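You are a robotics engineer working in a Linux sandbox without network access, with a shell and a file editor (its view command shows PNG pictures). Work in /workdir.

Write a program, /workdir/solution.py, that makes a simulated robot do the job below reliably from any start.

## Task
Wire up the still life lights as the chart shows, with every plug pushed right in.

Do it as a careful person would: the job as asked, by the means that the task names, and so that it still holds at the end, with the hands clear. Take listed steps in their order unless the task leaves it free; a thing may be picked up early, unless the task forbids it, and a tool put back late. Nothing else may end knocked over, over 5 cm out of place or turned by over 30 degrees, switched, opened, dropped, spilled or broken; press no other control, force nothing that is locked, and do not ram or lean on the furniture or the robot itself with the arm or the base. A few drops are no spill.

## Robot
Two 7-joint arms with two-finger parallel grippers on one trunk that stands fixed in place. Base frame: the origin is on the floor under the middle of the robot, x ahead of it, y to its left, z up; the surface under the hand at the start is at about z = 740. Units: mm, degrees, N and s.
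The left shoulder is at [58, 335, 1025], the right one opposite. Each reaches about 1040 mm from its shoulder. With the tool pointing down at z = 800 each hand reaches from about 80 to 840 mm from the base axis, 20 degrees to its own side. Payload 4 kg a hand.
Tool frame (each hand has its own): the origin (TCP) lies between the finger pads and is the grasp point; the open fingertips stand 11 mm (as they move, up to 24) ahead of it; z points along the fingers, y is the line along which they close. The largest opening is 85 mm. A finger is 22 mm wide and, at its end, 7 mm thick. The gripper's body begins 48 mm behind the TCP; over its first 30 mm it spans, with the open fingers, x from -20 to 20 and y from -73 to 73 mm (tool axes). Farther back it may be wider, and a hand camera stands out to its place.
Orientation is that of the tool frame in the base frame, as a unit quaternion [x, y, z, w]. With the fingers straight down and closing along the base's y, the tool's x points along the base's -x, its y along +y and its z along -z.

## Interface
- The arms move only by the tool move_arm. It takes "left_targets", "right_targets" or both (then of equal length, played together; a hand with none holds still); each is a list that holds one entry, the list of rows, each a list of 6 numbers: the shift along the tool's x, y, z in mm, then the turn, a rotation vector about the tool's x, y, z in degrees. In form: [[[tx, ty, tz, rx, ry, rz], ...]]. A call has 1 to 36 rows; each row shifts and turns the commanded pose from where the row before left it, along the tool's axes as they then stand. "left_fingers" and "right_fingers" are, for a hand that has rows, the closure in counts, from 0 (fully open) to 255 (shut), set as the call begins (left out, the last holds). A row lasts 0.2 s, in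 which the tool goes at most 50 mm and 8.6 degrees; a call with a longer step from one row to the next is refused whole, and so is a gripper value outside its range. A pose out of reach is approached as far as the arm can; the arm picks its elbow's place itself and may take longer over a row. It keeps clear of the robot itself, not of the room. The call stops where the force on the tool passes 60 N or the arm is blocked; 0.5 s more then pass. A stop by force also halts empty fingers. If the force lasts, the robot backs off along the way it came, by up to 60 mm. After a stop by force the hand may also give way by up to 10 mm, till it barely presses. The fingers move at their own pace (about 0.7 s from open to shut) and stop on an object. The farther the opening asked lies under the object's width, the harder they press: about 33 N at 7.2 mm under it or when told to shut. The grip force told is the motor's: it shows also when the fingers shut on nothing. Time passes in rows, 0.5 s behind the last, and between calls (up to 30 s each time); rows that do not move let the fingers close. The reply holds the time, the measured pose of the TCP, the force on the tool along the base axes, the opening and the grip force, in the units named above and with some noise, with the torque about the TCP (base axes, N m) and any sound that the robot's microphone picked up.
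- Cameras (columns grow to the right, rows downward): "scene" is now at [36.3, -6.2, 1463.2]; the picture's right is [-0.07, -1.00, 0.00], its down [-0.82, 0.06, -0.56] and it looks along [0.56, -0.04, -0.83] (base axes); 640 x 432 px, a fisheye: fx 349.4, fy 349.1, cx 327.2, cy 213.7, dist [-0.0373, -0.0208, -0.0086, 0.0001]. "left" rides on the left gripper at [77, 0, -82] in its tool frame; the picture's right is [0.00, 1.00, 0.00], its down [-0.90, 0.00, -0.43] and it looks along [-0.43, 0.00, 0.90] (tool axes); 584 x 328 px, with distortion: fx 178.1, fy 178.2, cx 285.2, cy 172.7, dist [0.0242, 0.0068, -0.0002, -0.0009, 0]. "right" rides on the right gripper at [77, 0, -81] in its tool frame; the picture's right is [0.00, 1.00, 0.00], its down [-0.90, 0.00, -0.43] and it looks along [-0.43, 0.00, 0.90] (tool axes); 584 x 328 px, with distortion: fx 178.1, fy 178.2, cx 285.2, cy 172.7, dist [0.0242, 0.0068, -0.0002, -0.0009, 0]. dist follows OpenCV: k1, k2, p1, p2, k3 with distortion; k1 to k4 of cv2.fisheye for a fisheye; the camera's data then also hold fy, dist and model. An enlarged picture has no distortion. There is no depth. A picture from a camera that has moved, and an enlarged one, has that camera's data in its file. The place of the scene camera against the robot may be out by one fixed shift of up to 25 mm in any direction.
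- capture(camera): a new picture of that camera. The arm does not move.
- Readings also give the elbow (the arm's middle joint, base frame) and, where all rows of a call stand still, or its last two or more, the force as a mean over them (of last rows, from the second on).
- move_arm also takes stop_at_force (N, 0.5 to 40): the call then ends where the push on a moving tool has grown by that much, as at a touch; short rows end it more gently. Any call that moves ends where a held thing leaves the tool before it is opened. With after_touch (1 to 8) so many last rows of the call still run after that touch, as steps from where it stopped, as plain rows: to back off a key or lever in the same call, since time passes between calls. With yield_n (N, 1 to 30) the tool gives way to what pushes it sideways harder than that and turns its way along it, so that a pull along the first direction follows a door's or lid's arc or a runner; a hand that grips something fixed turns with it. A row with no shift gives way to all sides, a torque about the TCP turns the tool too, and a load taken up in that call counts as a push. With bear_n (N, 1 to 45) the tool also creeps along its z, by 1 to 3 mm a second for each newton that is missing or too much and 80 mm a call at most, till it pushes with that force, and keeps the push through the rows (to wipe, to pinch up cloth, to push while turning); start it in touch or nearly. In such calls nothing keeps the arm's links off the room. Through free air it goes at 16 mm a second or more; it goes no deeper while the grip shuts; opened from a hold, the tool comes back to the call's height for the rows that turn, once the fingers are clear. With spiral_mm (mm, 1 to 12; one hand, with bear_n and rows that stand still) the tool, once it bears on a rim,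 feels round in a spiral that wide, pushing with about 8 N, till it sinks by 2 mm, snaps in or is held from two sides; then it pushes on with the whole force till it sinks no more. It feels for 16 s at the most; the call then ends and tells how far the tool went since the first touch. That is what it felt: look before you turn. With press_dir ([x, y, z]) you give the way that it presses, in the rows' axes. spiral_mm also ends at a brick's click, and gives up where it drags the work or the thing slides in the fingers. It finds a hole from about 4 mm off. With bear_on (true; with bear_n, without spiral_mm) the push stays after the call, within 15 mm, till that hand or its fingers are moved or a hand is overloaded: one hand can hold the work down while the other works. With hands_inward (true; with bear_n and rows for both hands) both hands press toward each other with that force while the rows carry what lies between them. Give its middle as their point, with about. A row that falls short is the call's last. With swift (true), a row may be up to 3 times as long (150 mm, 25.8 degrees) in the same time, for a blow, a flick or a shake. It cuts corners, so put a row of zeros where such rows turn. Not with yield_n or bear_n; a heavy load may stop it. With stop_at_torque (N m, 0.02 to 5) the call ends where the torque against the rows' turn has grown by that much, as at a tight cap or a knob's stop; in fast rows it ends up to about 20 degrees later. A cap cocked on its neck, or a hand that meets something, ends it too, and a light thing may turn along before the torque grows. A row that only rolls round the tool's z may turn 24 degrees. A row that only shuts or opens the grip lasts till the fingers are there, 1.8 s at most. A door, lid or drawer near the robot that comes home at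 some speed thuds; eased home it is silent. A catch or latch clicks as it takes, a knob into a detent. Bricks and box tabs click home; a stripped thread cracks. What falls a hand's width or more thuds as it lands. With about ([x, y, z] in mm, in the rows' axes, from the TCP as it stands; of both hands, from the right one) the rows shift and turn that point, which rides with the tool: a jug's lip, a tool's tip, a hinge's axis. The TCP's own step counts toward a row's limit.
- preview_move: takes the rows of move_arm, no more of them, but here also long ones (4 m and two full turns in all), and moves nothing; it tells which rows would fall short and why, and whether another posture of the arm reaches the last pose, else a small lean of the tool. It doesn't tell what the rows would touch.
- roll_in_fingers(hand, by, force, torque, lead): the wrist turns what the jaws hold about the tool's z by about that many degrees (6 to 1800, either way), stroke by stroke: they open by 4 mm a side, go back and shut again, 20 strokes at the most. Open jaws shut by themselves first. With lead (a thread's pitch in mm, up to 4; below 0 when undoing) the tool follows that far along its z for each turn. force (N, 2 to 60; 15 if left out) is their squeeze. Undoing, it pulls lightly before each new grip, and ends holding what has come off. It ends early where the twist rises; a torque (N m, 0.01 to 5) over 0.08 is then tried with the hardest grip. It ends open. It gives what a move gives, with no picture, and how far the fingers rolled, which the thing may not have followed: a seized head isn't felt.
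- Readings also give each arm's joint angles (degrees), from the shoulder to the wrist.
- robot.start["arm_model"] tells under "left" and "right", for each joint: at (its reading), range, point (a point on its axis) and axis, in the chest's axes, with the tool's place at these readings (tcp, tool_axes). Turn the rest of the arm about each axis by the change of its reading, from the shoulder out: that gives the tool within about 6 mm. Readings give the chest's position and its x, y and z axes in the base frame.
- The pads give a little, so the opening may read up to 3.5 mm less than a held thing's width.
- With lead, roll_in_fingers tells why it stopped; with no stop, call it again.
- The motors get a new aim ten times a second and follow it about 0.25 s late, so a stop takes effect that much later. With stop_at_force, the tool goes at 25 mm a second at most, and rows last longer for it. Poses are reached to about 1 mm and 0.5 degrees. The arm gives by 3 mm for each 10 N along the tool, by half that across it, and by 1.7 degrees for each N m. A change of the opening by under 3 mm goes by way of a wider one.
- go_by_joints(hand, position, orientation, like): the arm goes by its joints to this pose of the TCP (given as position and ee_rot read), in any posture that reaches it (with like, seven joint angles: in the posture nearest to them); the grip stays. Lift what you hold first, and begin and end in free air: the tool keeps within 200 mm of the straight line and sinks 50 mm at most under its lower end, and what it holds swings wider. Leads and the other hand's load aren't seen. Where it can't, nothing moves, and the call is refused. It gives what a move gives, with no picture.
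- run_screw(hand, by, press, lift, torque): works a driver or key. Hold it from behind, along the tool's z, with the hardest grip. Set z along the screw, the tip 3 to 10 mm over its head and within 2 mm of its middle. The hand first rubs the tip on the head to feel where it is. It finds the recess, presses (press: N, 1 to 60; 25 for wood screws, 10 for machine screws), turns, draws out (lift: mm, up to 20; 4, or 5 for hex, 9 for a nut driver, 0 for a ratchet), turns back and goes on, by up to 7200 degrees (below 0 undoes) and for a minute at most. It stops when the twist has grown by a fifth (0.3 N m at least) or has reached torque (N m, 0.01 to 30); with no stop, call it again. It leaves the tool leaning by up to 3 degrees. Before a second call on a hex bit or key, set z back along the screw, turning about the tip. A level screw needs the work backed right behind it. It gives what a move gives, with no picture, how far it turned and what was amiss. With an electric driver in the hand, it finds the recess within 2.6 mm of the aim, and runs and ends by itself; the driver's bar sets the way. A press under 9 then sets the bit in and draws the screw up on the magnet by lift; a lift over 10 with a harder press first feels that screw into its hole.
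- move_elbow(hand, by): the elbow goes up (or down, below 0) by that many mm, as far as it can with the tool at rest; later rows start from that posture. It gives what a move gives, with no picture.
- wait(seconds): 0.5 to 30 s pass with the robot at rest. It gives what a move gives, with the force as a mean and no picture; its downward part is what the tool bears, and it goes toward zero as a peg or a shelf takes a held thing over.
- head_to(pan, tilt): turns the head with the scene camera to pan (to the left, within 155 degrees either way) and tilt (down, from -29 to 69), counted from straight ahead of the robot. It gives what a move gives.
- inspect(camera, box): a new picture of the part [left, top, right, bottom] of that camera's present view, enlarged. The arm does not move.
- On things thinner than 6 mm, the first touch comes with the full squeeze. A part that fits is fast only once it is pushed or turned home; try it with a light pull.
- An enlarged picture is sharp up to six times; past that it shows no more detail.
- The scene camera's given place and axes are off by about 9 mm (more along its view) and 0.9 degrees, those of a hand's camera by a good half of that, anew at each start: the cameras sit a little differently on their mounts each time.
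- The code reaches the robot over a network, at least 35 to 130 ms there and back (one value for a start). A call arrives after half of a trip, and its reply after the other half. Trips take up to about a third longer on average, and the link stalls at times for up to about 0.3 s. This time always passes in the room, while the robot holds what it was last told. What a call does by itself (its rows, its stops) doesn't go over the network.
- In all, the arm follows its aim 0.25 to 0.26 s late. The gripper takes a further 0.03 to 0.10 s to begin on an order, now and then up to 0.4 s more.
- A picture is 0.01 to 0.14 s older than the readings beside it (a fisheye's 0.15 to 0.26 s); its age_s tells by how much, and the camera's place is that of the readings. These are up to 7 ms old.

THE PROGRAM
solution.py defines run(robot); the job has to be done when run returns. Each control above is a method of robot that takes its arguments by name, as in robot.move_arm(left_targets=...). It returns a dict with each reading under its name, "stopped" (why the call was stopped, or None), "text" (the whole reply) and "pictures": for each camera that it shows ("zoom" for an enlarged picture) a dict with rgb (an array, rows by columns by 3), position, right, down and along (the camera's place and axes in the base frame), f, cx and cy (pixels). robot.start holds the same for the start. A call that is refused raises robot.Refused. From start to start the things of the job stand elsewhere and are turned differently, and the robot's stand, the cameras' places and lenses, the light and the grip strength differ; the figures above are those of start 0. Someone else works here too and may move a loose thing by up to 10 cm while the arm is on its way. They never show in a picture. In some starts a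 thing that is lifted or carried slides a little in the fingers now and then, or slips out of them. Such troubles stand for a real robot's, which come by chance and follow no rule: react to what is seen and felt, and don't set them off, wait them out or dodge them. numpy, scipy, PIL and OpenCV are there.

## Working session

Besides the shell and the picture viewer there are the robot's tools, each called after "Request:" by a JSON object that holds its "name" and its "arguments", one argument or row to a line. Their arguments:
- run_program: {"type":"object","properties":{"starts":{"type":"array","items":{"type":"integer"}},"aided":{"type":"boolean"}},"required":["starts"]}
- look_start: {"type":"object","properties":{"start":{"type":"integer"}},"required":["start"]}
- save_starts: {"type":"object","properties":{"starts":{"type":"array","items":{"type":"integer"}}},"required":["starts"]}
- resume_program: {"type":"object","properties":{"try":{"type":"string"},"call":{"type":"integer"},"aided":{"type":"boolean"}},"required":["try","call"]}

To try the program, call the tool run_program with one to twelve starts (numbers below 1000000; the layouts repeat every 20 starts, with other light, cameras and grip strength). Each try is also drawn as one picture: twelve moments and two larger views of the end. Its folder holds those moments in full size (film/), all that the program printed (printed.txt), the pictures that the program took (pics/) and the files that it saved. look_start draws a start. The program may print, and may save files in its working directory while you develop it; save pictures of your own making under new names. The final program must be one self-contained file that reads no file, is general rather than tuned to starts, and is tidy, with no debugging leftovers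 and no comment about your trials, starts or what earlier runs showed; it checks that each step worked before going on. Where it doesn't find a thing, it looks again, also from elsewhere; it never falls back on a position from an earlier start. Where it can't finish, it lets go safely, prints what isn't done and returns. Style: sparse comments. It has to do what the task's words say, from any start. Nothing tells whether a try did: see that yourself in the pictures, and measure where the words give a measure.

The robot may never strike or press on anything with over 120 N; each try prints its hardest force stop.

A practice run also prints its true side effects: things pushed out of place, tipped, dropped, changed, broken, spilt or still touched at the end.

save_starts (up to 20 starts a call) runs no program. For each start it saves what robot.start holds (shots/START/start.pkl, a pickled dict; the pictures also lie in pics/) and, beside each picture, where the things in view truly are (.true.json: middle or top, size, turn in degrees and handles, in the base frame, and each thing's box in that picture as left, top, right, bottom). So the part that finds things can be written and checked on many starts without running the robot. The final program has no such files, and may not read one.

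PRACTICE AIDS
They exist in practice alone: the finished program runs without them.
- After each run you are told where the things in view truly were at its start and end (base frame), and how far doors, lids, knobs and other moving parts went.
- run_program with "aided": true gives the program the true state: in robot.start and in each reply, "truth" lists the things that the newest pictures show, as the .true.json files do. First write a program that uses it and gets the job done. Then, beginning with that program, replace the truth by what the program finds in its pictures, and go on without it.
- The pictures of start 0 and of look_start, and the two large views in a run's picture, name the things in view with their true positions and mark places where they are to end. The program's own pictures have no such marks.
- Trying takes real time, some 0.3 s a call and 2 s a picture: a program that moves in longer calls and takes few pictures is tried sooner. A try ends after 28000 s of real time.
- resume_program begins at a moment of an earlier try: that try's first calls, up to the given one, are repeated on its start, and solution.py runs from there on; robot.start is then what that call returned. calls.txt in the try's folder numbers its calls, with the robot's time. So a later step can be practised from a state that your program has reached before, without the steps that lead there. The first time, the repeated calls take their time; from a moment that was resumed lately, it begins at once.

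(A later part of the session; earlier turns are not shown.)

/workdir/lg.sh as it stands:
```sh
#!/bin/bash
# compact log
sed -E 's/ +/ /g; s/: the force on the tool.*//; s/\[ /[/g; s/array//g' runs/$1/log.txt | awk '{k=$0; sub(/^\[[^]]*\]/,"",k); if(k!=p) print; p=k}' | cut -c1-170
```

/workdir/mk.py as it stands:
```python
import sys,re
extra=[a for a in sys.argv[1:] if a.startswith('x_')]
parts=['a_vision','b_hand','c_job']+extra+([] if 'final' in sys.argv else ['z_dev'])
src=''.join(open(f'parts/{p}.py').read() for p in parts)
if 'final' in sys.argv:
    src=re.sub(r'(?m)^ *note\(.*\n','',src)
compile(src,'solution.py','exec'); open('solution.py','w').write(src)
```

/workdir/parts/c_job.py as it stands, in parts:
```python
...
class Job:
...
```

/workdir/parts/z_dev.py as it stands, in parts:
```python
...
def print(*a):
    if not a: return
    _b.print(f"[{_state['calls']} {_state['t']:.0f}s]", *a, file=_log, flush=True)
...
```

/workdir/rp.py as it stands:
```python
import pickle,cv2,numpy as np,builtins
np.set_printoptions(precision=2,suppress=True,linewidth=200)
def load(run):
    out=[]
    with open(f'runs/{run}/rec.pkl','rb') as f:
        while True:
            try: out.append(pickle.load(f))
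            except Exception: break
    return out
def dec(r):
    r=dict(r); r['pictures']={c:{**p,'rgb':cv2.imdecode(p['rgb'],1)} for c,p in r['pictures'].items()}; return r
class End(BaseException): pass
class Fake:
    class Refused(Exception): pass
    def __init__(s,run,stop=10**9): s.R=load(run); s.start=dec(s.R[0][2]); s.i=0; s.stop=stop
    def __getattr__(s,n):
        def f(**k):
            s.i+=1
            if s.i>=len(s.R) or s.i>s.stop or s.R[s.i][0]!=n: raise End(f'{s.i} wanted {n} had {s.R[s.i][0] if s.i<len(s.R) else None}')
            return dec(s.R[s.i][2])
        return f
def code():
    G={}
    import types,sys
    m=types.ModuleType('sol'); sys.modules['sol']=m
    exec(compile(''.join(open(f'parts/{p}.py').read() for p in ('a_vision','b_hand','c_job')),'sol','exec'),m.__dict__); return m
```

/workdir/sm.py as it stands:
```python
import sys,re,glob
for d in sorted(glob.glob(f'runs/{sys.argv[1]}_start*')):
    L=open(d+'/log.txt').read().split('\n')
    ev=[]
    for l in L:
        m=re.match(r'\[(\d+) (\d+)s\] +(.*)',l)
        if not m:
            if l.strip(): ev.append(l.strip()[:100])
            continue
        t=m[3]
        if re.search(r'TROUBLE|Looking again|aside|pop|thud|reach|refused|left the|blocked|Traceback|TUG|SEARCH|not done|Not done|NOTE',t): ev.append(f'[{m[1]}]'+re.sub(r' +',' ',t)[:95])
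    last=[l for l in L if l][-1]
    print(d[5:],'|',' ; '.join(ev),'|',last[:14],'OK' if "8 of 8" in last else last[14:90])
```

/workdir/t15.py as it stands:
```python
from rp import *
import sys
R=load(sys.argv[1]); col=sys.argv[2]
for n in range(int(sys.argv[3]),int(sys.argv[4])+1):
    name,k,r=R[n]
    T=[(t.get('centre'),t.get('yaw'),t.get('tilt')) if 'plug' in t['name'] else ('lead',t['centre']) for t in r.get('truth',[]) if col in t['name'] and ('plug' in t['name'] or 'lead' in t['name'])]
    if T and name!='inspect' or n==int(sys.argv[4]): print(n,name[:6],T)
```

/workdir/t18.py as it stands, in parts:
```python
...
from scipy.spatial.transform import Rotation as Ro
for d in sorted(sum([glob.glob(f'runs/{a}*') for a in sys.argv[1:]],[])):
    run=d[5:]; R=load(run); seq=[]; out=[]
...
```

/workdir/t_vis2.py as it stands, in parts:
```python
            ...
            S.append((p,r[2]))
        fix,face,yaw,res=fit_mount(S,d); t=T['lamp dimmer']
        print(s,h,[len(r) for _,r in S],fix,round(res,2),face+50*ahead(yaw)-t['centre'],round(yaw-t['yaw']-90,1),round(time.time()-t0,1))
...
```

```bash
cd /workdir && python sm.py 023 | cut -c1-700; cat > chk.py <<'E'
# final seating from the truth of an aided run
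from rp import *
import sys,glob
WANT={'yellow':('RED','1'),'black':('OUT','IN'),'green':('2','CREAM'),'white':('3','BLUE')}
def ah(a): return np.array([np.cos(np.radians(a)),np.sin(np.radians(a))])
for d in sorted(sum([glob.glob(f'runs/{a}*') for a in sys.argv[1:]],[])):
    R=load(d[5:]); first={}; last={}; plugs={}
    for n,k,r in R:
        T=r.get('truth') or []
        for t in T:
            if not t['name'].endswith(('plug','lead')): first.setdefault(t['name'],t); last[t['name']]=t
        for c in WANT:
            P=[t for t in T if t['name']==c+' plug']
            if len(P)==2: plugs[c]=P
    S={}
    for name,off,socks in (('lamp dimmer',50,{'IN':75,'1':25,'2':-25,'3':-75}),('battery pack',50,{'OUT':0}),('red spotlight',65,{'RED':0}),('blue spotlight',65,{'BLUE':0}),('cream spotlight',65,{'CREAM':0})):
        t=last[name]; y=t['yaw']+90
        for s,w in socks.items(): S[s]=(np.array(t['centre'][:2])-off*ah(y)+w*ah(y+90),y)
    out=[]
    for c,ss in WANT.items():
        for s in ss:
            p=min(plugs[c],key=lambda t:np.linalg.norm(t['centre'][:2]-S[s][0])); v=S[s][0]-p['centre'][:2]
            out.append(f"{s[:2]} {v@ah(S[s][1])-13:.1f}")
    mv=max((np.linalg.norm(np.subtract(last[n]['centre'],first[n]['centre'])),n) for n in last if 'centre' in last[n])
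    tn=max((abs((last[n]['yaw']-first[n]['yaw']+180)%360-180),n) for n in last if 'yaw' in last[n])
    print(d[5:],' '.join(out),f'| moved {mv[0]:.0f} {mv[1]}, turned {tn[0]:.0f} {tn[1]}')
E
python chk.py 023; ls -la runs/023_start88/rec.pkl
```

```text
023_start117 | [110]> heard: thud | [389 664s] 8 o OK
023_start137 | [112]> heard: thud ; [329]Looking again: the yellow plug did not snap into 1. ; [331]aside at [-99.1 20.5 6.5] | [428 743s] 8 o OK
023_start81 |  | [376 629s] 8 o OK
023_start82 | [214]aside at [-106.6 -292.5 6.5] | [413 706s] 8 o OK
023_start87 |  | [376 638s] 8 o OK
023_start88 | [276]Looking again: the black plug did not snap into IN. ; [278]aside at [-107.3 76.1 6.5] | [447 750s] 8 o OK
023_start89 |  | [375 647s] 8 o OK
023_start90 |  | [412 716s] 8 o OK
023_start93 | [125]Looking again: the white plug did not snap into 3. ; [127]aside at [-104. -75.9 6.5] | [431 739s] 8 o OK
023_start95 | [257]aside at [-106. 74.9 6.5] | [425 736s] 8 o OK
023_start96 |  | [393 687s] 8 o OK
023_start97 | [113]> heard: thud ; [264]> right hand out of reach, approached as far as the arm can: row 2 (row 2: joint 4 at its end ( | [391 675s] 8 o OK
023_start117 RE -3.0 1 0.4 OU 1.0 IN 0.8 2 1.0 CR -1.0 3 1.7 BL 0.0 | moved 0 wiring chart, turned 0 wiring chart
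023_start137 RE -3.0 1 1.5 OU 0.0 IN -0.2 2 0.1 CR 0.0 3 0.7 BL 2.0 | moved 1 lamp dimmer, turned 0 wiring chart
023_start81 RE -3.0 1 0.0 OU -0.2 IN 2.0 2 1.0 CR 1.1 3 1.0 BL -0.1 | moved 1 blue spotlight, turned 0 wiring chart
023_start82 RE -3.2 1 0.5 OU 1.0 IN 0.8 2 0.1 CR -1.0 3 -0.3 BL 2.0 | moved 1 lamp dimmer, turned 0 wiring chart
023_start87 RE -3.3 1 2.5 OU 0.5 IN 0.3 2 1.6 CR 1.0 3 1.7 BL 1.0 | moved 1 red spotlight, turned 1 red spotlight
023_start88 RE -3.0 1 1.9 OU 0.1 IN 0.7 2 0.1 CR -1.0 3 0.4 BL 1.0 | moved 2 lamp dimmer, turned 0 wiring chart
023_start89 RE -3.2 1 1.4 OU 0.0 IN 1.3 2 0.6 CR 0.0 3 1.7 BL 1.0 | moved 0 wiring chart, turned 0 wiring chart
023_start90 RE -3.1 1 0.9 OU 0.0 IN 0.7 2 0.1 CR 0.0 3 0.4 BL 1.0 | moved 0 wiring chart, turned 0 wiring chart
023_start93 RE -3.1 1 1.0 OU 0.0 IN 2.0 2 1.0 CR -1.0 3 1.0 BL 0.0 | moved 1 lamp dimmer, turned 0 wiring chart
023_start95 RE -3.0 1 0.4 OU 2.0 IN 0.1 2 0.8 CR -1.0 3 1.2 BL 2.0 | moved 1 blue spotlight, turned 0 wiring chart
023_start96 RE -2.9 1 1.0 OU 0.6 IN 1.0 2 1.0 CR 1.0 3 1.0 BL -0.6 | moved 1 lamp dimmer, turned 1 red spotlight
023_start97 RE -4.0 1 1.5 OU 1.0 IN 0.8 2 0.0 CR -1.0 3 -0.3 BL 1.0 | moved 1 blue spotlight, turned 0 wiring chart
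-rw-r--r-- 1 agent agent 11222446 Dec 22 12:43 runs/023_start88/rec.pkl
```

```bash
cd /workdir && cat > parts/x_mid.py <<'E'


_init = Job.__init__
def _preset(self, robot):
    _init(self, robot)
    self.bench.seated |= {"3", "BLUE"}
Job.__init__ = _preset
_steps = Job.open_steps
Job.open_steps = lambda self: [s for s in _steps(self) if s[1] not in ("black", "yellow")]
E
python mk.py x_mid; sed -n 183,189p runs/021_start77/calls.txt
```

```text
183 315.3 s move_arm
184 318.2 s move_arm
185 321.2 s go_by_joints
186 321.2 s inspect
187 321.3 s inspect
188 321.4 s inspect
189 322.6 s preview_move
```

Request:
{"name": "resume_program", "arguments": {
  "try": "021_start77",
  "call": 185,
  "aided": true
}}

```text
start 77: the program ran to its end; ended at 510 s after 123 calls; force stops 0; side effects: none; picture: runs/024_start77/film.png
truly, at the start (base frame, mm): green lead middle [511.0, 239.0, 744.0]; green plug middle [586.0, 317.0, 747.0], turned -59.0 degrees; green plug middle [616.0, 275.0, 746.0], turned -57.0 degrees; white lead middle [498.0, 240.0, 744.0]; white plug middle [601.0, 199.0, 747.0], turned -125.0 degrees; white plug middle [571.0, 156.0, 747.0], turned -128.0 degrees; black lead middle [474.0, 15.0, 742.0]; black plug middle [582.0, 34.0, 746.0], turned -93.0 degrees; black plug middle [580.0, -16.0, 746.0], turned -93.0 degrees; yellow lead middle [502.0, -273.0, 742.0]; yellow plug middle [596.0, -215.0, 746.0], turned -72.0 degrees; yellow plug middle [611.0, -263.0, 746.0], turned -72.0 degrees; battery pack middle [732.0, 233.0, 782.0], turned -89.0 degrees; red spotlight middle [746.0, 353.0, 807.0], turned -90.0 degrees; lamp dimmer middle [725.0, 53.0, 777.0], turned -95.0 degrees; blue spotlight middle [750.0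, -134.0, 807.0], turned -90.0 degrees
truly, at the end (base frame, mm): green lead middle [571.0, -119.0, 772.0]; green plug middle [672.0, -239.0, 780.0], turned -92.0 degrees; white lead middle [530.0, -66.0, 764.0]; white plug middle [450.0, -56.0, 747.0], turned -123.0 degrees; black lead middle [478.0, -428.0, 745.0]; yellow lead middle [527.0, -446.0, 745.0]
```

```bash
cd /workdir && ls && ./lg.sh 024_start77 | head -80; python t15.py 024_start77 white 0 120 | head -60
```

```text
ba0.py
chk.py
ed.py
ev.sh
good_012.py
good_013.py
lay.py
lg.sh
lib0.py
mk.py
mont.py
old
ortho0.py
parts
pics
pv.py
rng.sh
rp.py
runs
sheet.py
shots
sm.py
solution.py
start0
stats0.py
stats1.py
sv.py
t10.py
t11.py
t12.py
t13.py
t14.py
t15.py
t16.py
t17.py
t18.py
t19.py
t3.py
t4.py
t5.py
t6.py
t7.py
t8.py
t9.py
t_vis.py
t_vis2.py
tmp
[7 320s] chart 60 True
[7 320s] {'white': ['3', 'BLUE'], 'green': ['2', 'CREAM'], 'black': ['IN', 'OUT'], 'yellow': ['1', 'RED']}
[20 336s] calib 5 [-0. -2.8 -8.6 -0.2 0.9 -0.2] [674.3 56.2 780. ] -4.4 0.18
[35 358s] calib 5 [1.2 -3.2 -0.1 0.3 -0.4 0.7] [673.9 56.8 780. ] -5.1 0.22
[40 365s] BRING green
[42 365s] green plugs [(([-190., -227.]), -146, 1.3), (([-163., -112.]), 134, 1.29), (([-132., -175.]), -98, 1.12)]
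[43 365s] right takes [-190. -227.] skew 0 cost -35 crowd 0.0
[47 375s] plug [-186.9 -222.2 8.4] yaw -148.5 pitch 3.8 misfit 0.07
[52 383s] grasp off [0.6 -0. 0.4] force [0.6 -1. 0.5] width 12.7
[54 389s] landing [567.3 -268.1 740. ] True
[62 416s] 2 off [0.2 0. 0. ] yaw -5.1
[62 416s] yaw -5.1 True
[68 424s] ring off [0.4 0.4 0. ]
[70 428s] push [-2. 0. -2.5] force [-5.9 -1.7 -1.6]
[71 429s] push [-0.8 0.2 -2.4] force [-8.9 -2.6 -0.1]
[72 431s] > heard: snap
[72 431s] push [2.1 -0.3 -2.4] force [-8. -2.1 -0.6]
[79 440s] CONNECT green
[79 440s] green plugs [(([-142., -338.]), -72, 1.29)]
[82 440s] right takes [-142. -338.] skew 0 cost -32 crowd 0.0
[86 448s] plug [-138.9 -331.4 6.5] yaw -74.9 pitch -2.1 misfit 0.07
[92 457s] grasp off [-0.5 -0.1 -0.7] force [0.6 0.5 -0.4] width 12.8
[96 466s] CREAM off [1.7 8.8 0. ] yaw 0.0
[96 466s] yaw -1.0 True
[102 475s] ring off [0.3 0.2 0. ]
[105 480s] > heard: snap
[105 480s] push [0.6 -0.1 0. ] force [-7.2 -1.2 2.4]
[123 510s] Not done: the black lead is not plugged into IN.
[123 510s] Not done: the black lead is not plugged into OUT.
[123 510s] Not done: the yellow lead is not plugged into 1.
[123 510s] Not done: the yellow lead is not plugged into RED.
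[123 510s] 4 of 8 plugs are in.
0 start [('lead', [514.0, -48.0, 783.0]), ([532.0, -162.0, 749.0], 11.0, 80), ([656.0, -17.0, 780.0], -95.0, 89)]
1 captur [('lead', [514.0, -48.0, 783.0]), ([532.0, -162.0, 749.0], 11.0, 80), ([656.0, -17.0, 780.0], -95.0, 89)]
2 captur [('lead', [514.0, -48.0, 783.0]), ([532.0, -162.0, 749.0], 11.0, 80), ([656.0, -17.0, 780.0], -95.0, 89)]
3 go_by_ [('lead', [514.0, -48.0, 783.0]), ([532.0, -162.0, 749.0], 11.0, 80), ([656.0, -17.0, 780.0], -95.0, 89)]
4 go_by_ [('lead', [514.0, -48.0, 783.0]), ([532.0, -162.0, 749.0], 11.0, 80), ([656.0, -17.0, 780.0], -95.0, 89)]
5 head_t [('lead', [514.0, -48.0, 783.0]), ([532.0, -162.0, 749.0], 11.0, 80), ([656.0, -17.0, 780.0], -95.0, 89)]
6 captur [('lead', [514.0, -48.0, 783.0]), ([532.0, -162.0, 749.0], 11.0, 80)]
11 move_a [('lead', [514.0, -48.0, 783.0]), ([532.0, -162.0, 749.0], 11.0, 80)]
13 move_a [('lead', [514.0, -48.0, 783.0]), ([532.0, -162.0, 749.0], 11.0, 80), ([656.0, -17.0, 780.0], -95.0, 89)]
15 move_a [('lead', [514.0, -48.0, 783.0]), ([532.0, -162.0, 749.0], 11.0, 80), ([656.0, -17.0, 780.0], -95.0, 89)]
17 move_a [('lead', [514.0, -48.0, 783.0]), ([532.0, -162.0, 749.0], 11.0, 80), ([656.0, -17.0, 780.0], -95.0, 89)]
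19 move_a [('lead', [514.0, -48.0, 783.0]), ([532.0, -162.0, 749.0], 11.0, 80)]
21 move_a [('lead', [514.0, -48.0, 783.0]), ([532.0, -162.0, 749.0], 11.0, 80), ([656.0, -17.0, 780.0], -95.0, 89)]
22 go_by_ [('lead', [514.0, -48.0, 783.0]), ([532.0, -162.0, 749.0], 11.0, 80), ([656.0, -17.0, 780.0], -95.0, 89)]
26 move_a [('lead', [514.0, -48.0, 783.0]), ([532.0, -162.0, 749.0], 11.0, 80)]
28 move_a [('lead', [514.0, -48.0, 783.0]), ([532.0, -162.0, 749.0], 11.0, 80), ([656.0, -17.0, 780.0], -95.0, 89)]
30 move_a [('lead', [514.0, -48.0, 783.0]), ([532.0, -162.0, 749.0], 11.0, 80), ([656.0, -17.0, 780.0], -95.0, 89)]
32 move_a [('lead', [514.0, -48.0, 783.0]), ([532.0, -162.0, 749.0], 11.0, 80), ([656.0, -17.0, 780.0], -95.0, 89)]
34 move_a [('lead', [514.0, -48.0, 783.0]), ([532.0, -162.0, 749.0], 11.0, 80), ([656.0, -17.0, 780.0], -95.0, 89)]
36 move_a [('lead', [514.0, -48.0, 783.0]), ([532.0, -162.0, 749.0], 11.0, 80), ([656.0, -17.0, 780.0], -95.0, 89)]
37 go_by_ [('lead', [514.0, -48.0, 783.0]), ([532.0, -162.0, 749.0], 11.0, 80), ([656.0, -17.0, 780.0], -95.0, 89)]
41 previe [('lead', [514.0, -48.0, 783.0]), ([532.0, -162.0, 749.0], 11.0, 80)]
42 previe [('lead', [514.0, -48.0, 783.0]), ([532.0, -162.0, 749.0], 11.0, 80)]
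43 previe [('lead', [514.0, -48.0, 783.0]), ([532.0, -162.0, 749.0], 11.0, 80)]
44 move_a [('lead', [514.0, -48.0, 783.0]), ([532.0, -162.0, 749.0], 11.0, 80)]
46 move_a [('lead', [514.0, -48.0, 783.0]), ([532.0, -162.0, 749.0], 11.0, 80)]
48 move_a [('lead', [514.0, -48.0, 783.0]), ([532.0, -162.0, 749.0], 11.0, 80)]
49 move_a [('lead', [514.0, -48.0, 783.0]), ([532.0, -162.0, 749.0], 11.0, 80)]
50 move_a [('lead', [514.0, -48.0, 783.0]), ([532.0, -162.0, 749.0], 11.0, 80)]
51 move_a [('lead', [514.0, -48.0, 783.0]), ([532.0, -162.0, 749.0], 11.0, 80)]
52 move_a [('lead', [514.0, -48.0, 783.0]), ([532.0, -162.0, 749.0], 10.0, 80)]
53 move_a [('lead', [515.0, -58.0, 786.0]), ([532.0, -168.0, 752.0], -29.0, 62)]
54 move_a [('lead', [530.0, -57.0, 791.0]), ([526.0, -167.0, 865.0], 97.0, 111)]
55 move_a [('lead', [530.0, -69.0, 769.0]), ([447.0, -65.0, 747.0], -118.0, 90)]
56 move_a [('lead', [530.0, -69.0, 769.0]), ([447.0, -65.0, 747.0], -118.0, 90)]
57 previe [('lead', [530.0, -69.0, 769.0]), ([447.0, -65.0, 747.0], -118.0, 90)]
58 move_a [('lead', [530.0, -68.0, 767.0]), ([447.0, -63.0, 747.0], -118.0, 90)]
59 move_a [('lead', [530.0, -68.0, 767.0]), ([447.0, -63.0, 747.0], -118.0, 90)]
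60 move_a [('lead', [530.0, -68.0, 767.0]), ([447.0, -63.0, 747.0], -118.0, 90)]
61 move_a [('lead', [530.0, -68.0, 767.0]), ([447.0, -63.0, 747.0], -118.0, 90)]
63 move_a [('lead', [530.0, -68.0, 767.0]), ([447.0, -63.0, 747.0], -118.0, 90), ([656.0, -17.0, 780.0], -95.0, 89)]
64 move_a [('lead', [530.0, -68.0, 767.0]), ([447.0, -63.0, 747.0], -118.0, 90), ([656.0, -17.0, 780.0], -95.0, 89)]
65 move_a [('lead', [530.0, -68.0, 767.0]), ([447.0, -63.0, 747.0], -118.0, 90), ([656.0, -17.0, 780.0], -95.0, 89)]
66 move_a [('lead', [530.0, -68.0, 767.0]), ([447.0, -63.0, 747.0], -118.0, 90), ([656.0, -17.0, 780.0], -95.0, 89)]
67 move_a [('lead', [530.0, -68.0, 767.0]), ([447.0, -63.0, 747.0], -118.0, 90), ([656.0, -17.0, 780.0], -95.0, 89)]
69 move_a [('lead', [530.0, -68.0, 767.0]), ([447.0, -63.0, 747.0], -118.0, 90), ([656.0, -17.0, 780.0], -95.0, 89)]
70 move_a [('lead', [531.0, -68.0, 768.0]), ([448.0, -63.0, 747.0], -117.0, 90), ([656.0, -17.0, 780.0], -95.0, 89)]
71 move_a [('lead', [531.0, -68.0, 768.0]), ([448.0, -63.0, 747.0], -117.0, 90), ([656.0, -17.0, 780.0], -95.0, 89)]
72 move_a [('lead', [531.0, -69.0, 768.0]), ([448.0, -63.0, 747.0], -117.0, 90), ([656.0, -17.0, 780.0], -95.0, 89)]
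73 move_a [('lead', [531.0, -69.0, 768.0]), ([448.0, -63.0, 747.0], -117.0, 90), ([656.0, -17.0, 780.0], -95.0, 89)]
74 move_a [('lead', [531.0, -69.0, 768.0]), ([448.0, -63.0, 747.0], -117.0, 90), ([656.0, -17.0, 780.0], -95.0, 90)]
75 move_a [('lead', [531.0, -69.0, 768.0]), ([448.0, -63.0, 747.0], -117.0, 90), ([656.0, -17.0, 780.0], -95.0, 90)]
76 go_by_ [('lead', [531.0, -69.0, 768.0]), ([448.0, -63.0, 747.0], -117.0, 90), ([656.0, -17.0, 780.0], -95.0, 90)]
80 previe [('lead', [531.0, -69.0, 768.0]), ([448.0, -63.0, 747.0], -117.0, 90)]
81 previe [('lead', [531.0, -69.0, 768.0]), ([448.0, -63.0, 747.0], -117.0, 90)]
82 previe [('lead', [531.0, -69.0, 768.0]), ([448.0, -63.0, 747.0], -117.0, 90)]
83 move_a [('lead', [531.0, -69.0, 768.0]), ([448.0, -63.0, 747.0], -117.0, 90)]
85 move_a [('lead', [531.0, -69.0, 768.0]), ([448.0, -63.0, 747.0], -117.0, 90)]
87 move_a [('lead', [531.0, -69.0, 768.0]), ([448.0, -63.0, 747.0], -117.0, 90)]
88 move_a [('lead', [531.0, -69.0, 768.0]), ([448.0, -63.0, 747.0], -117.0, 90)]
```

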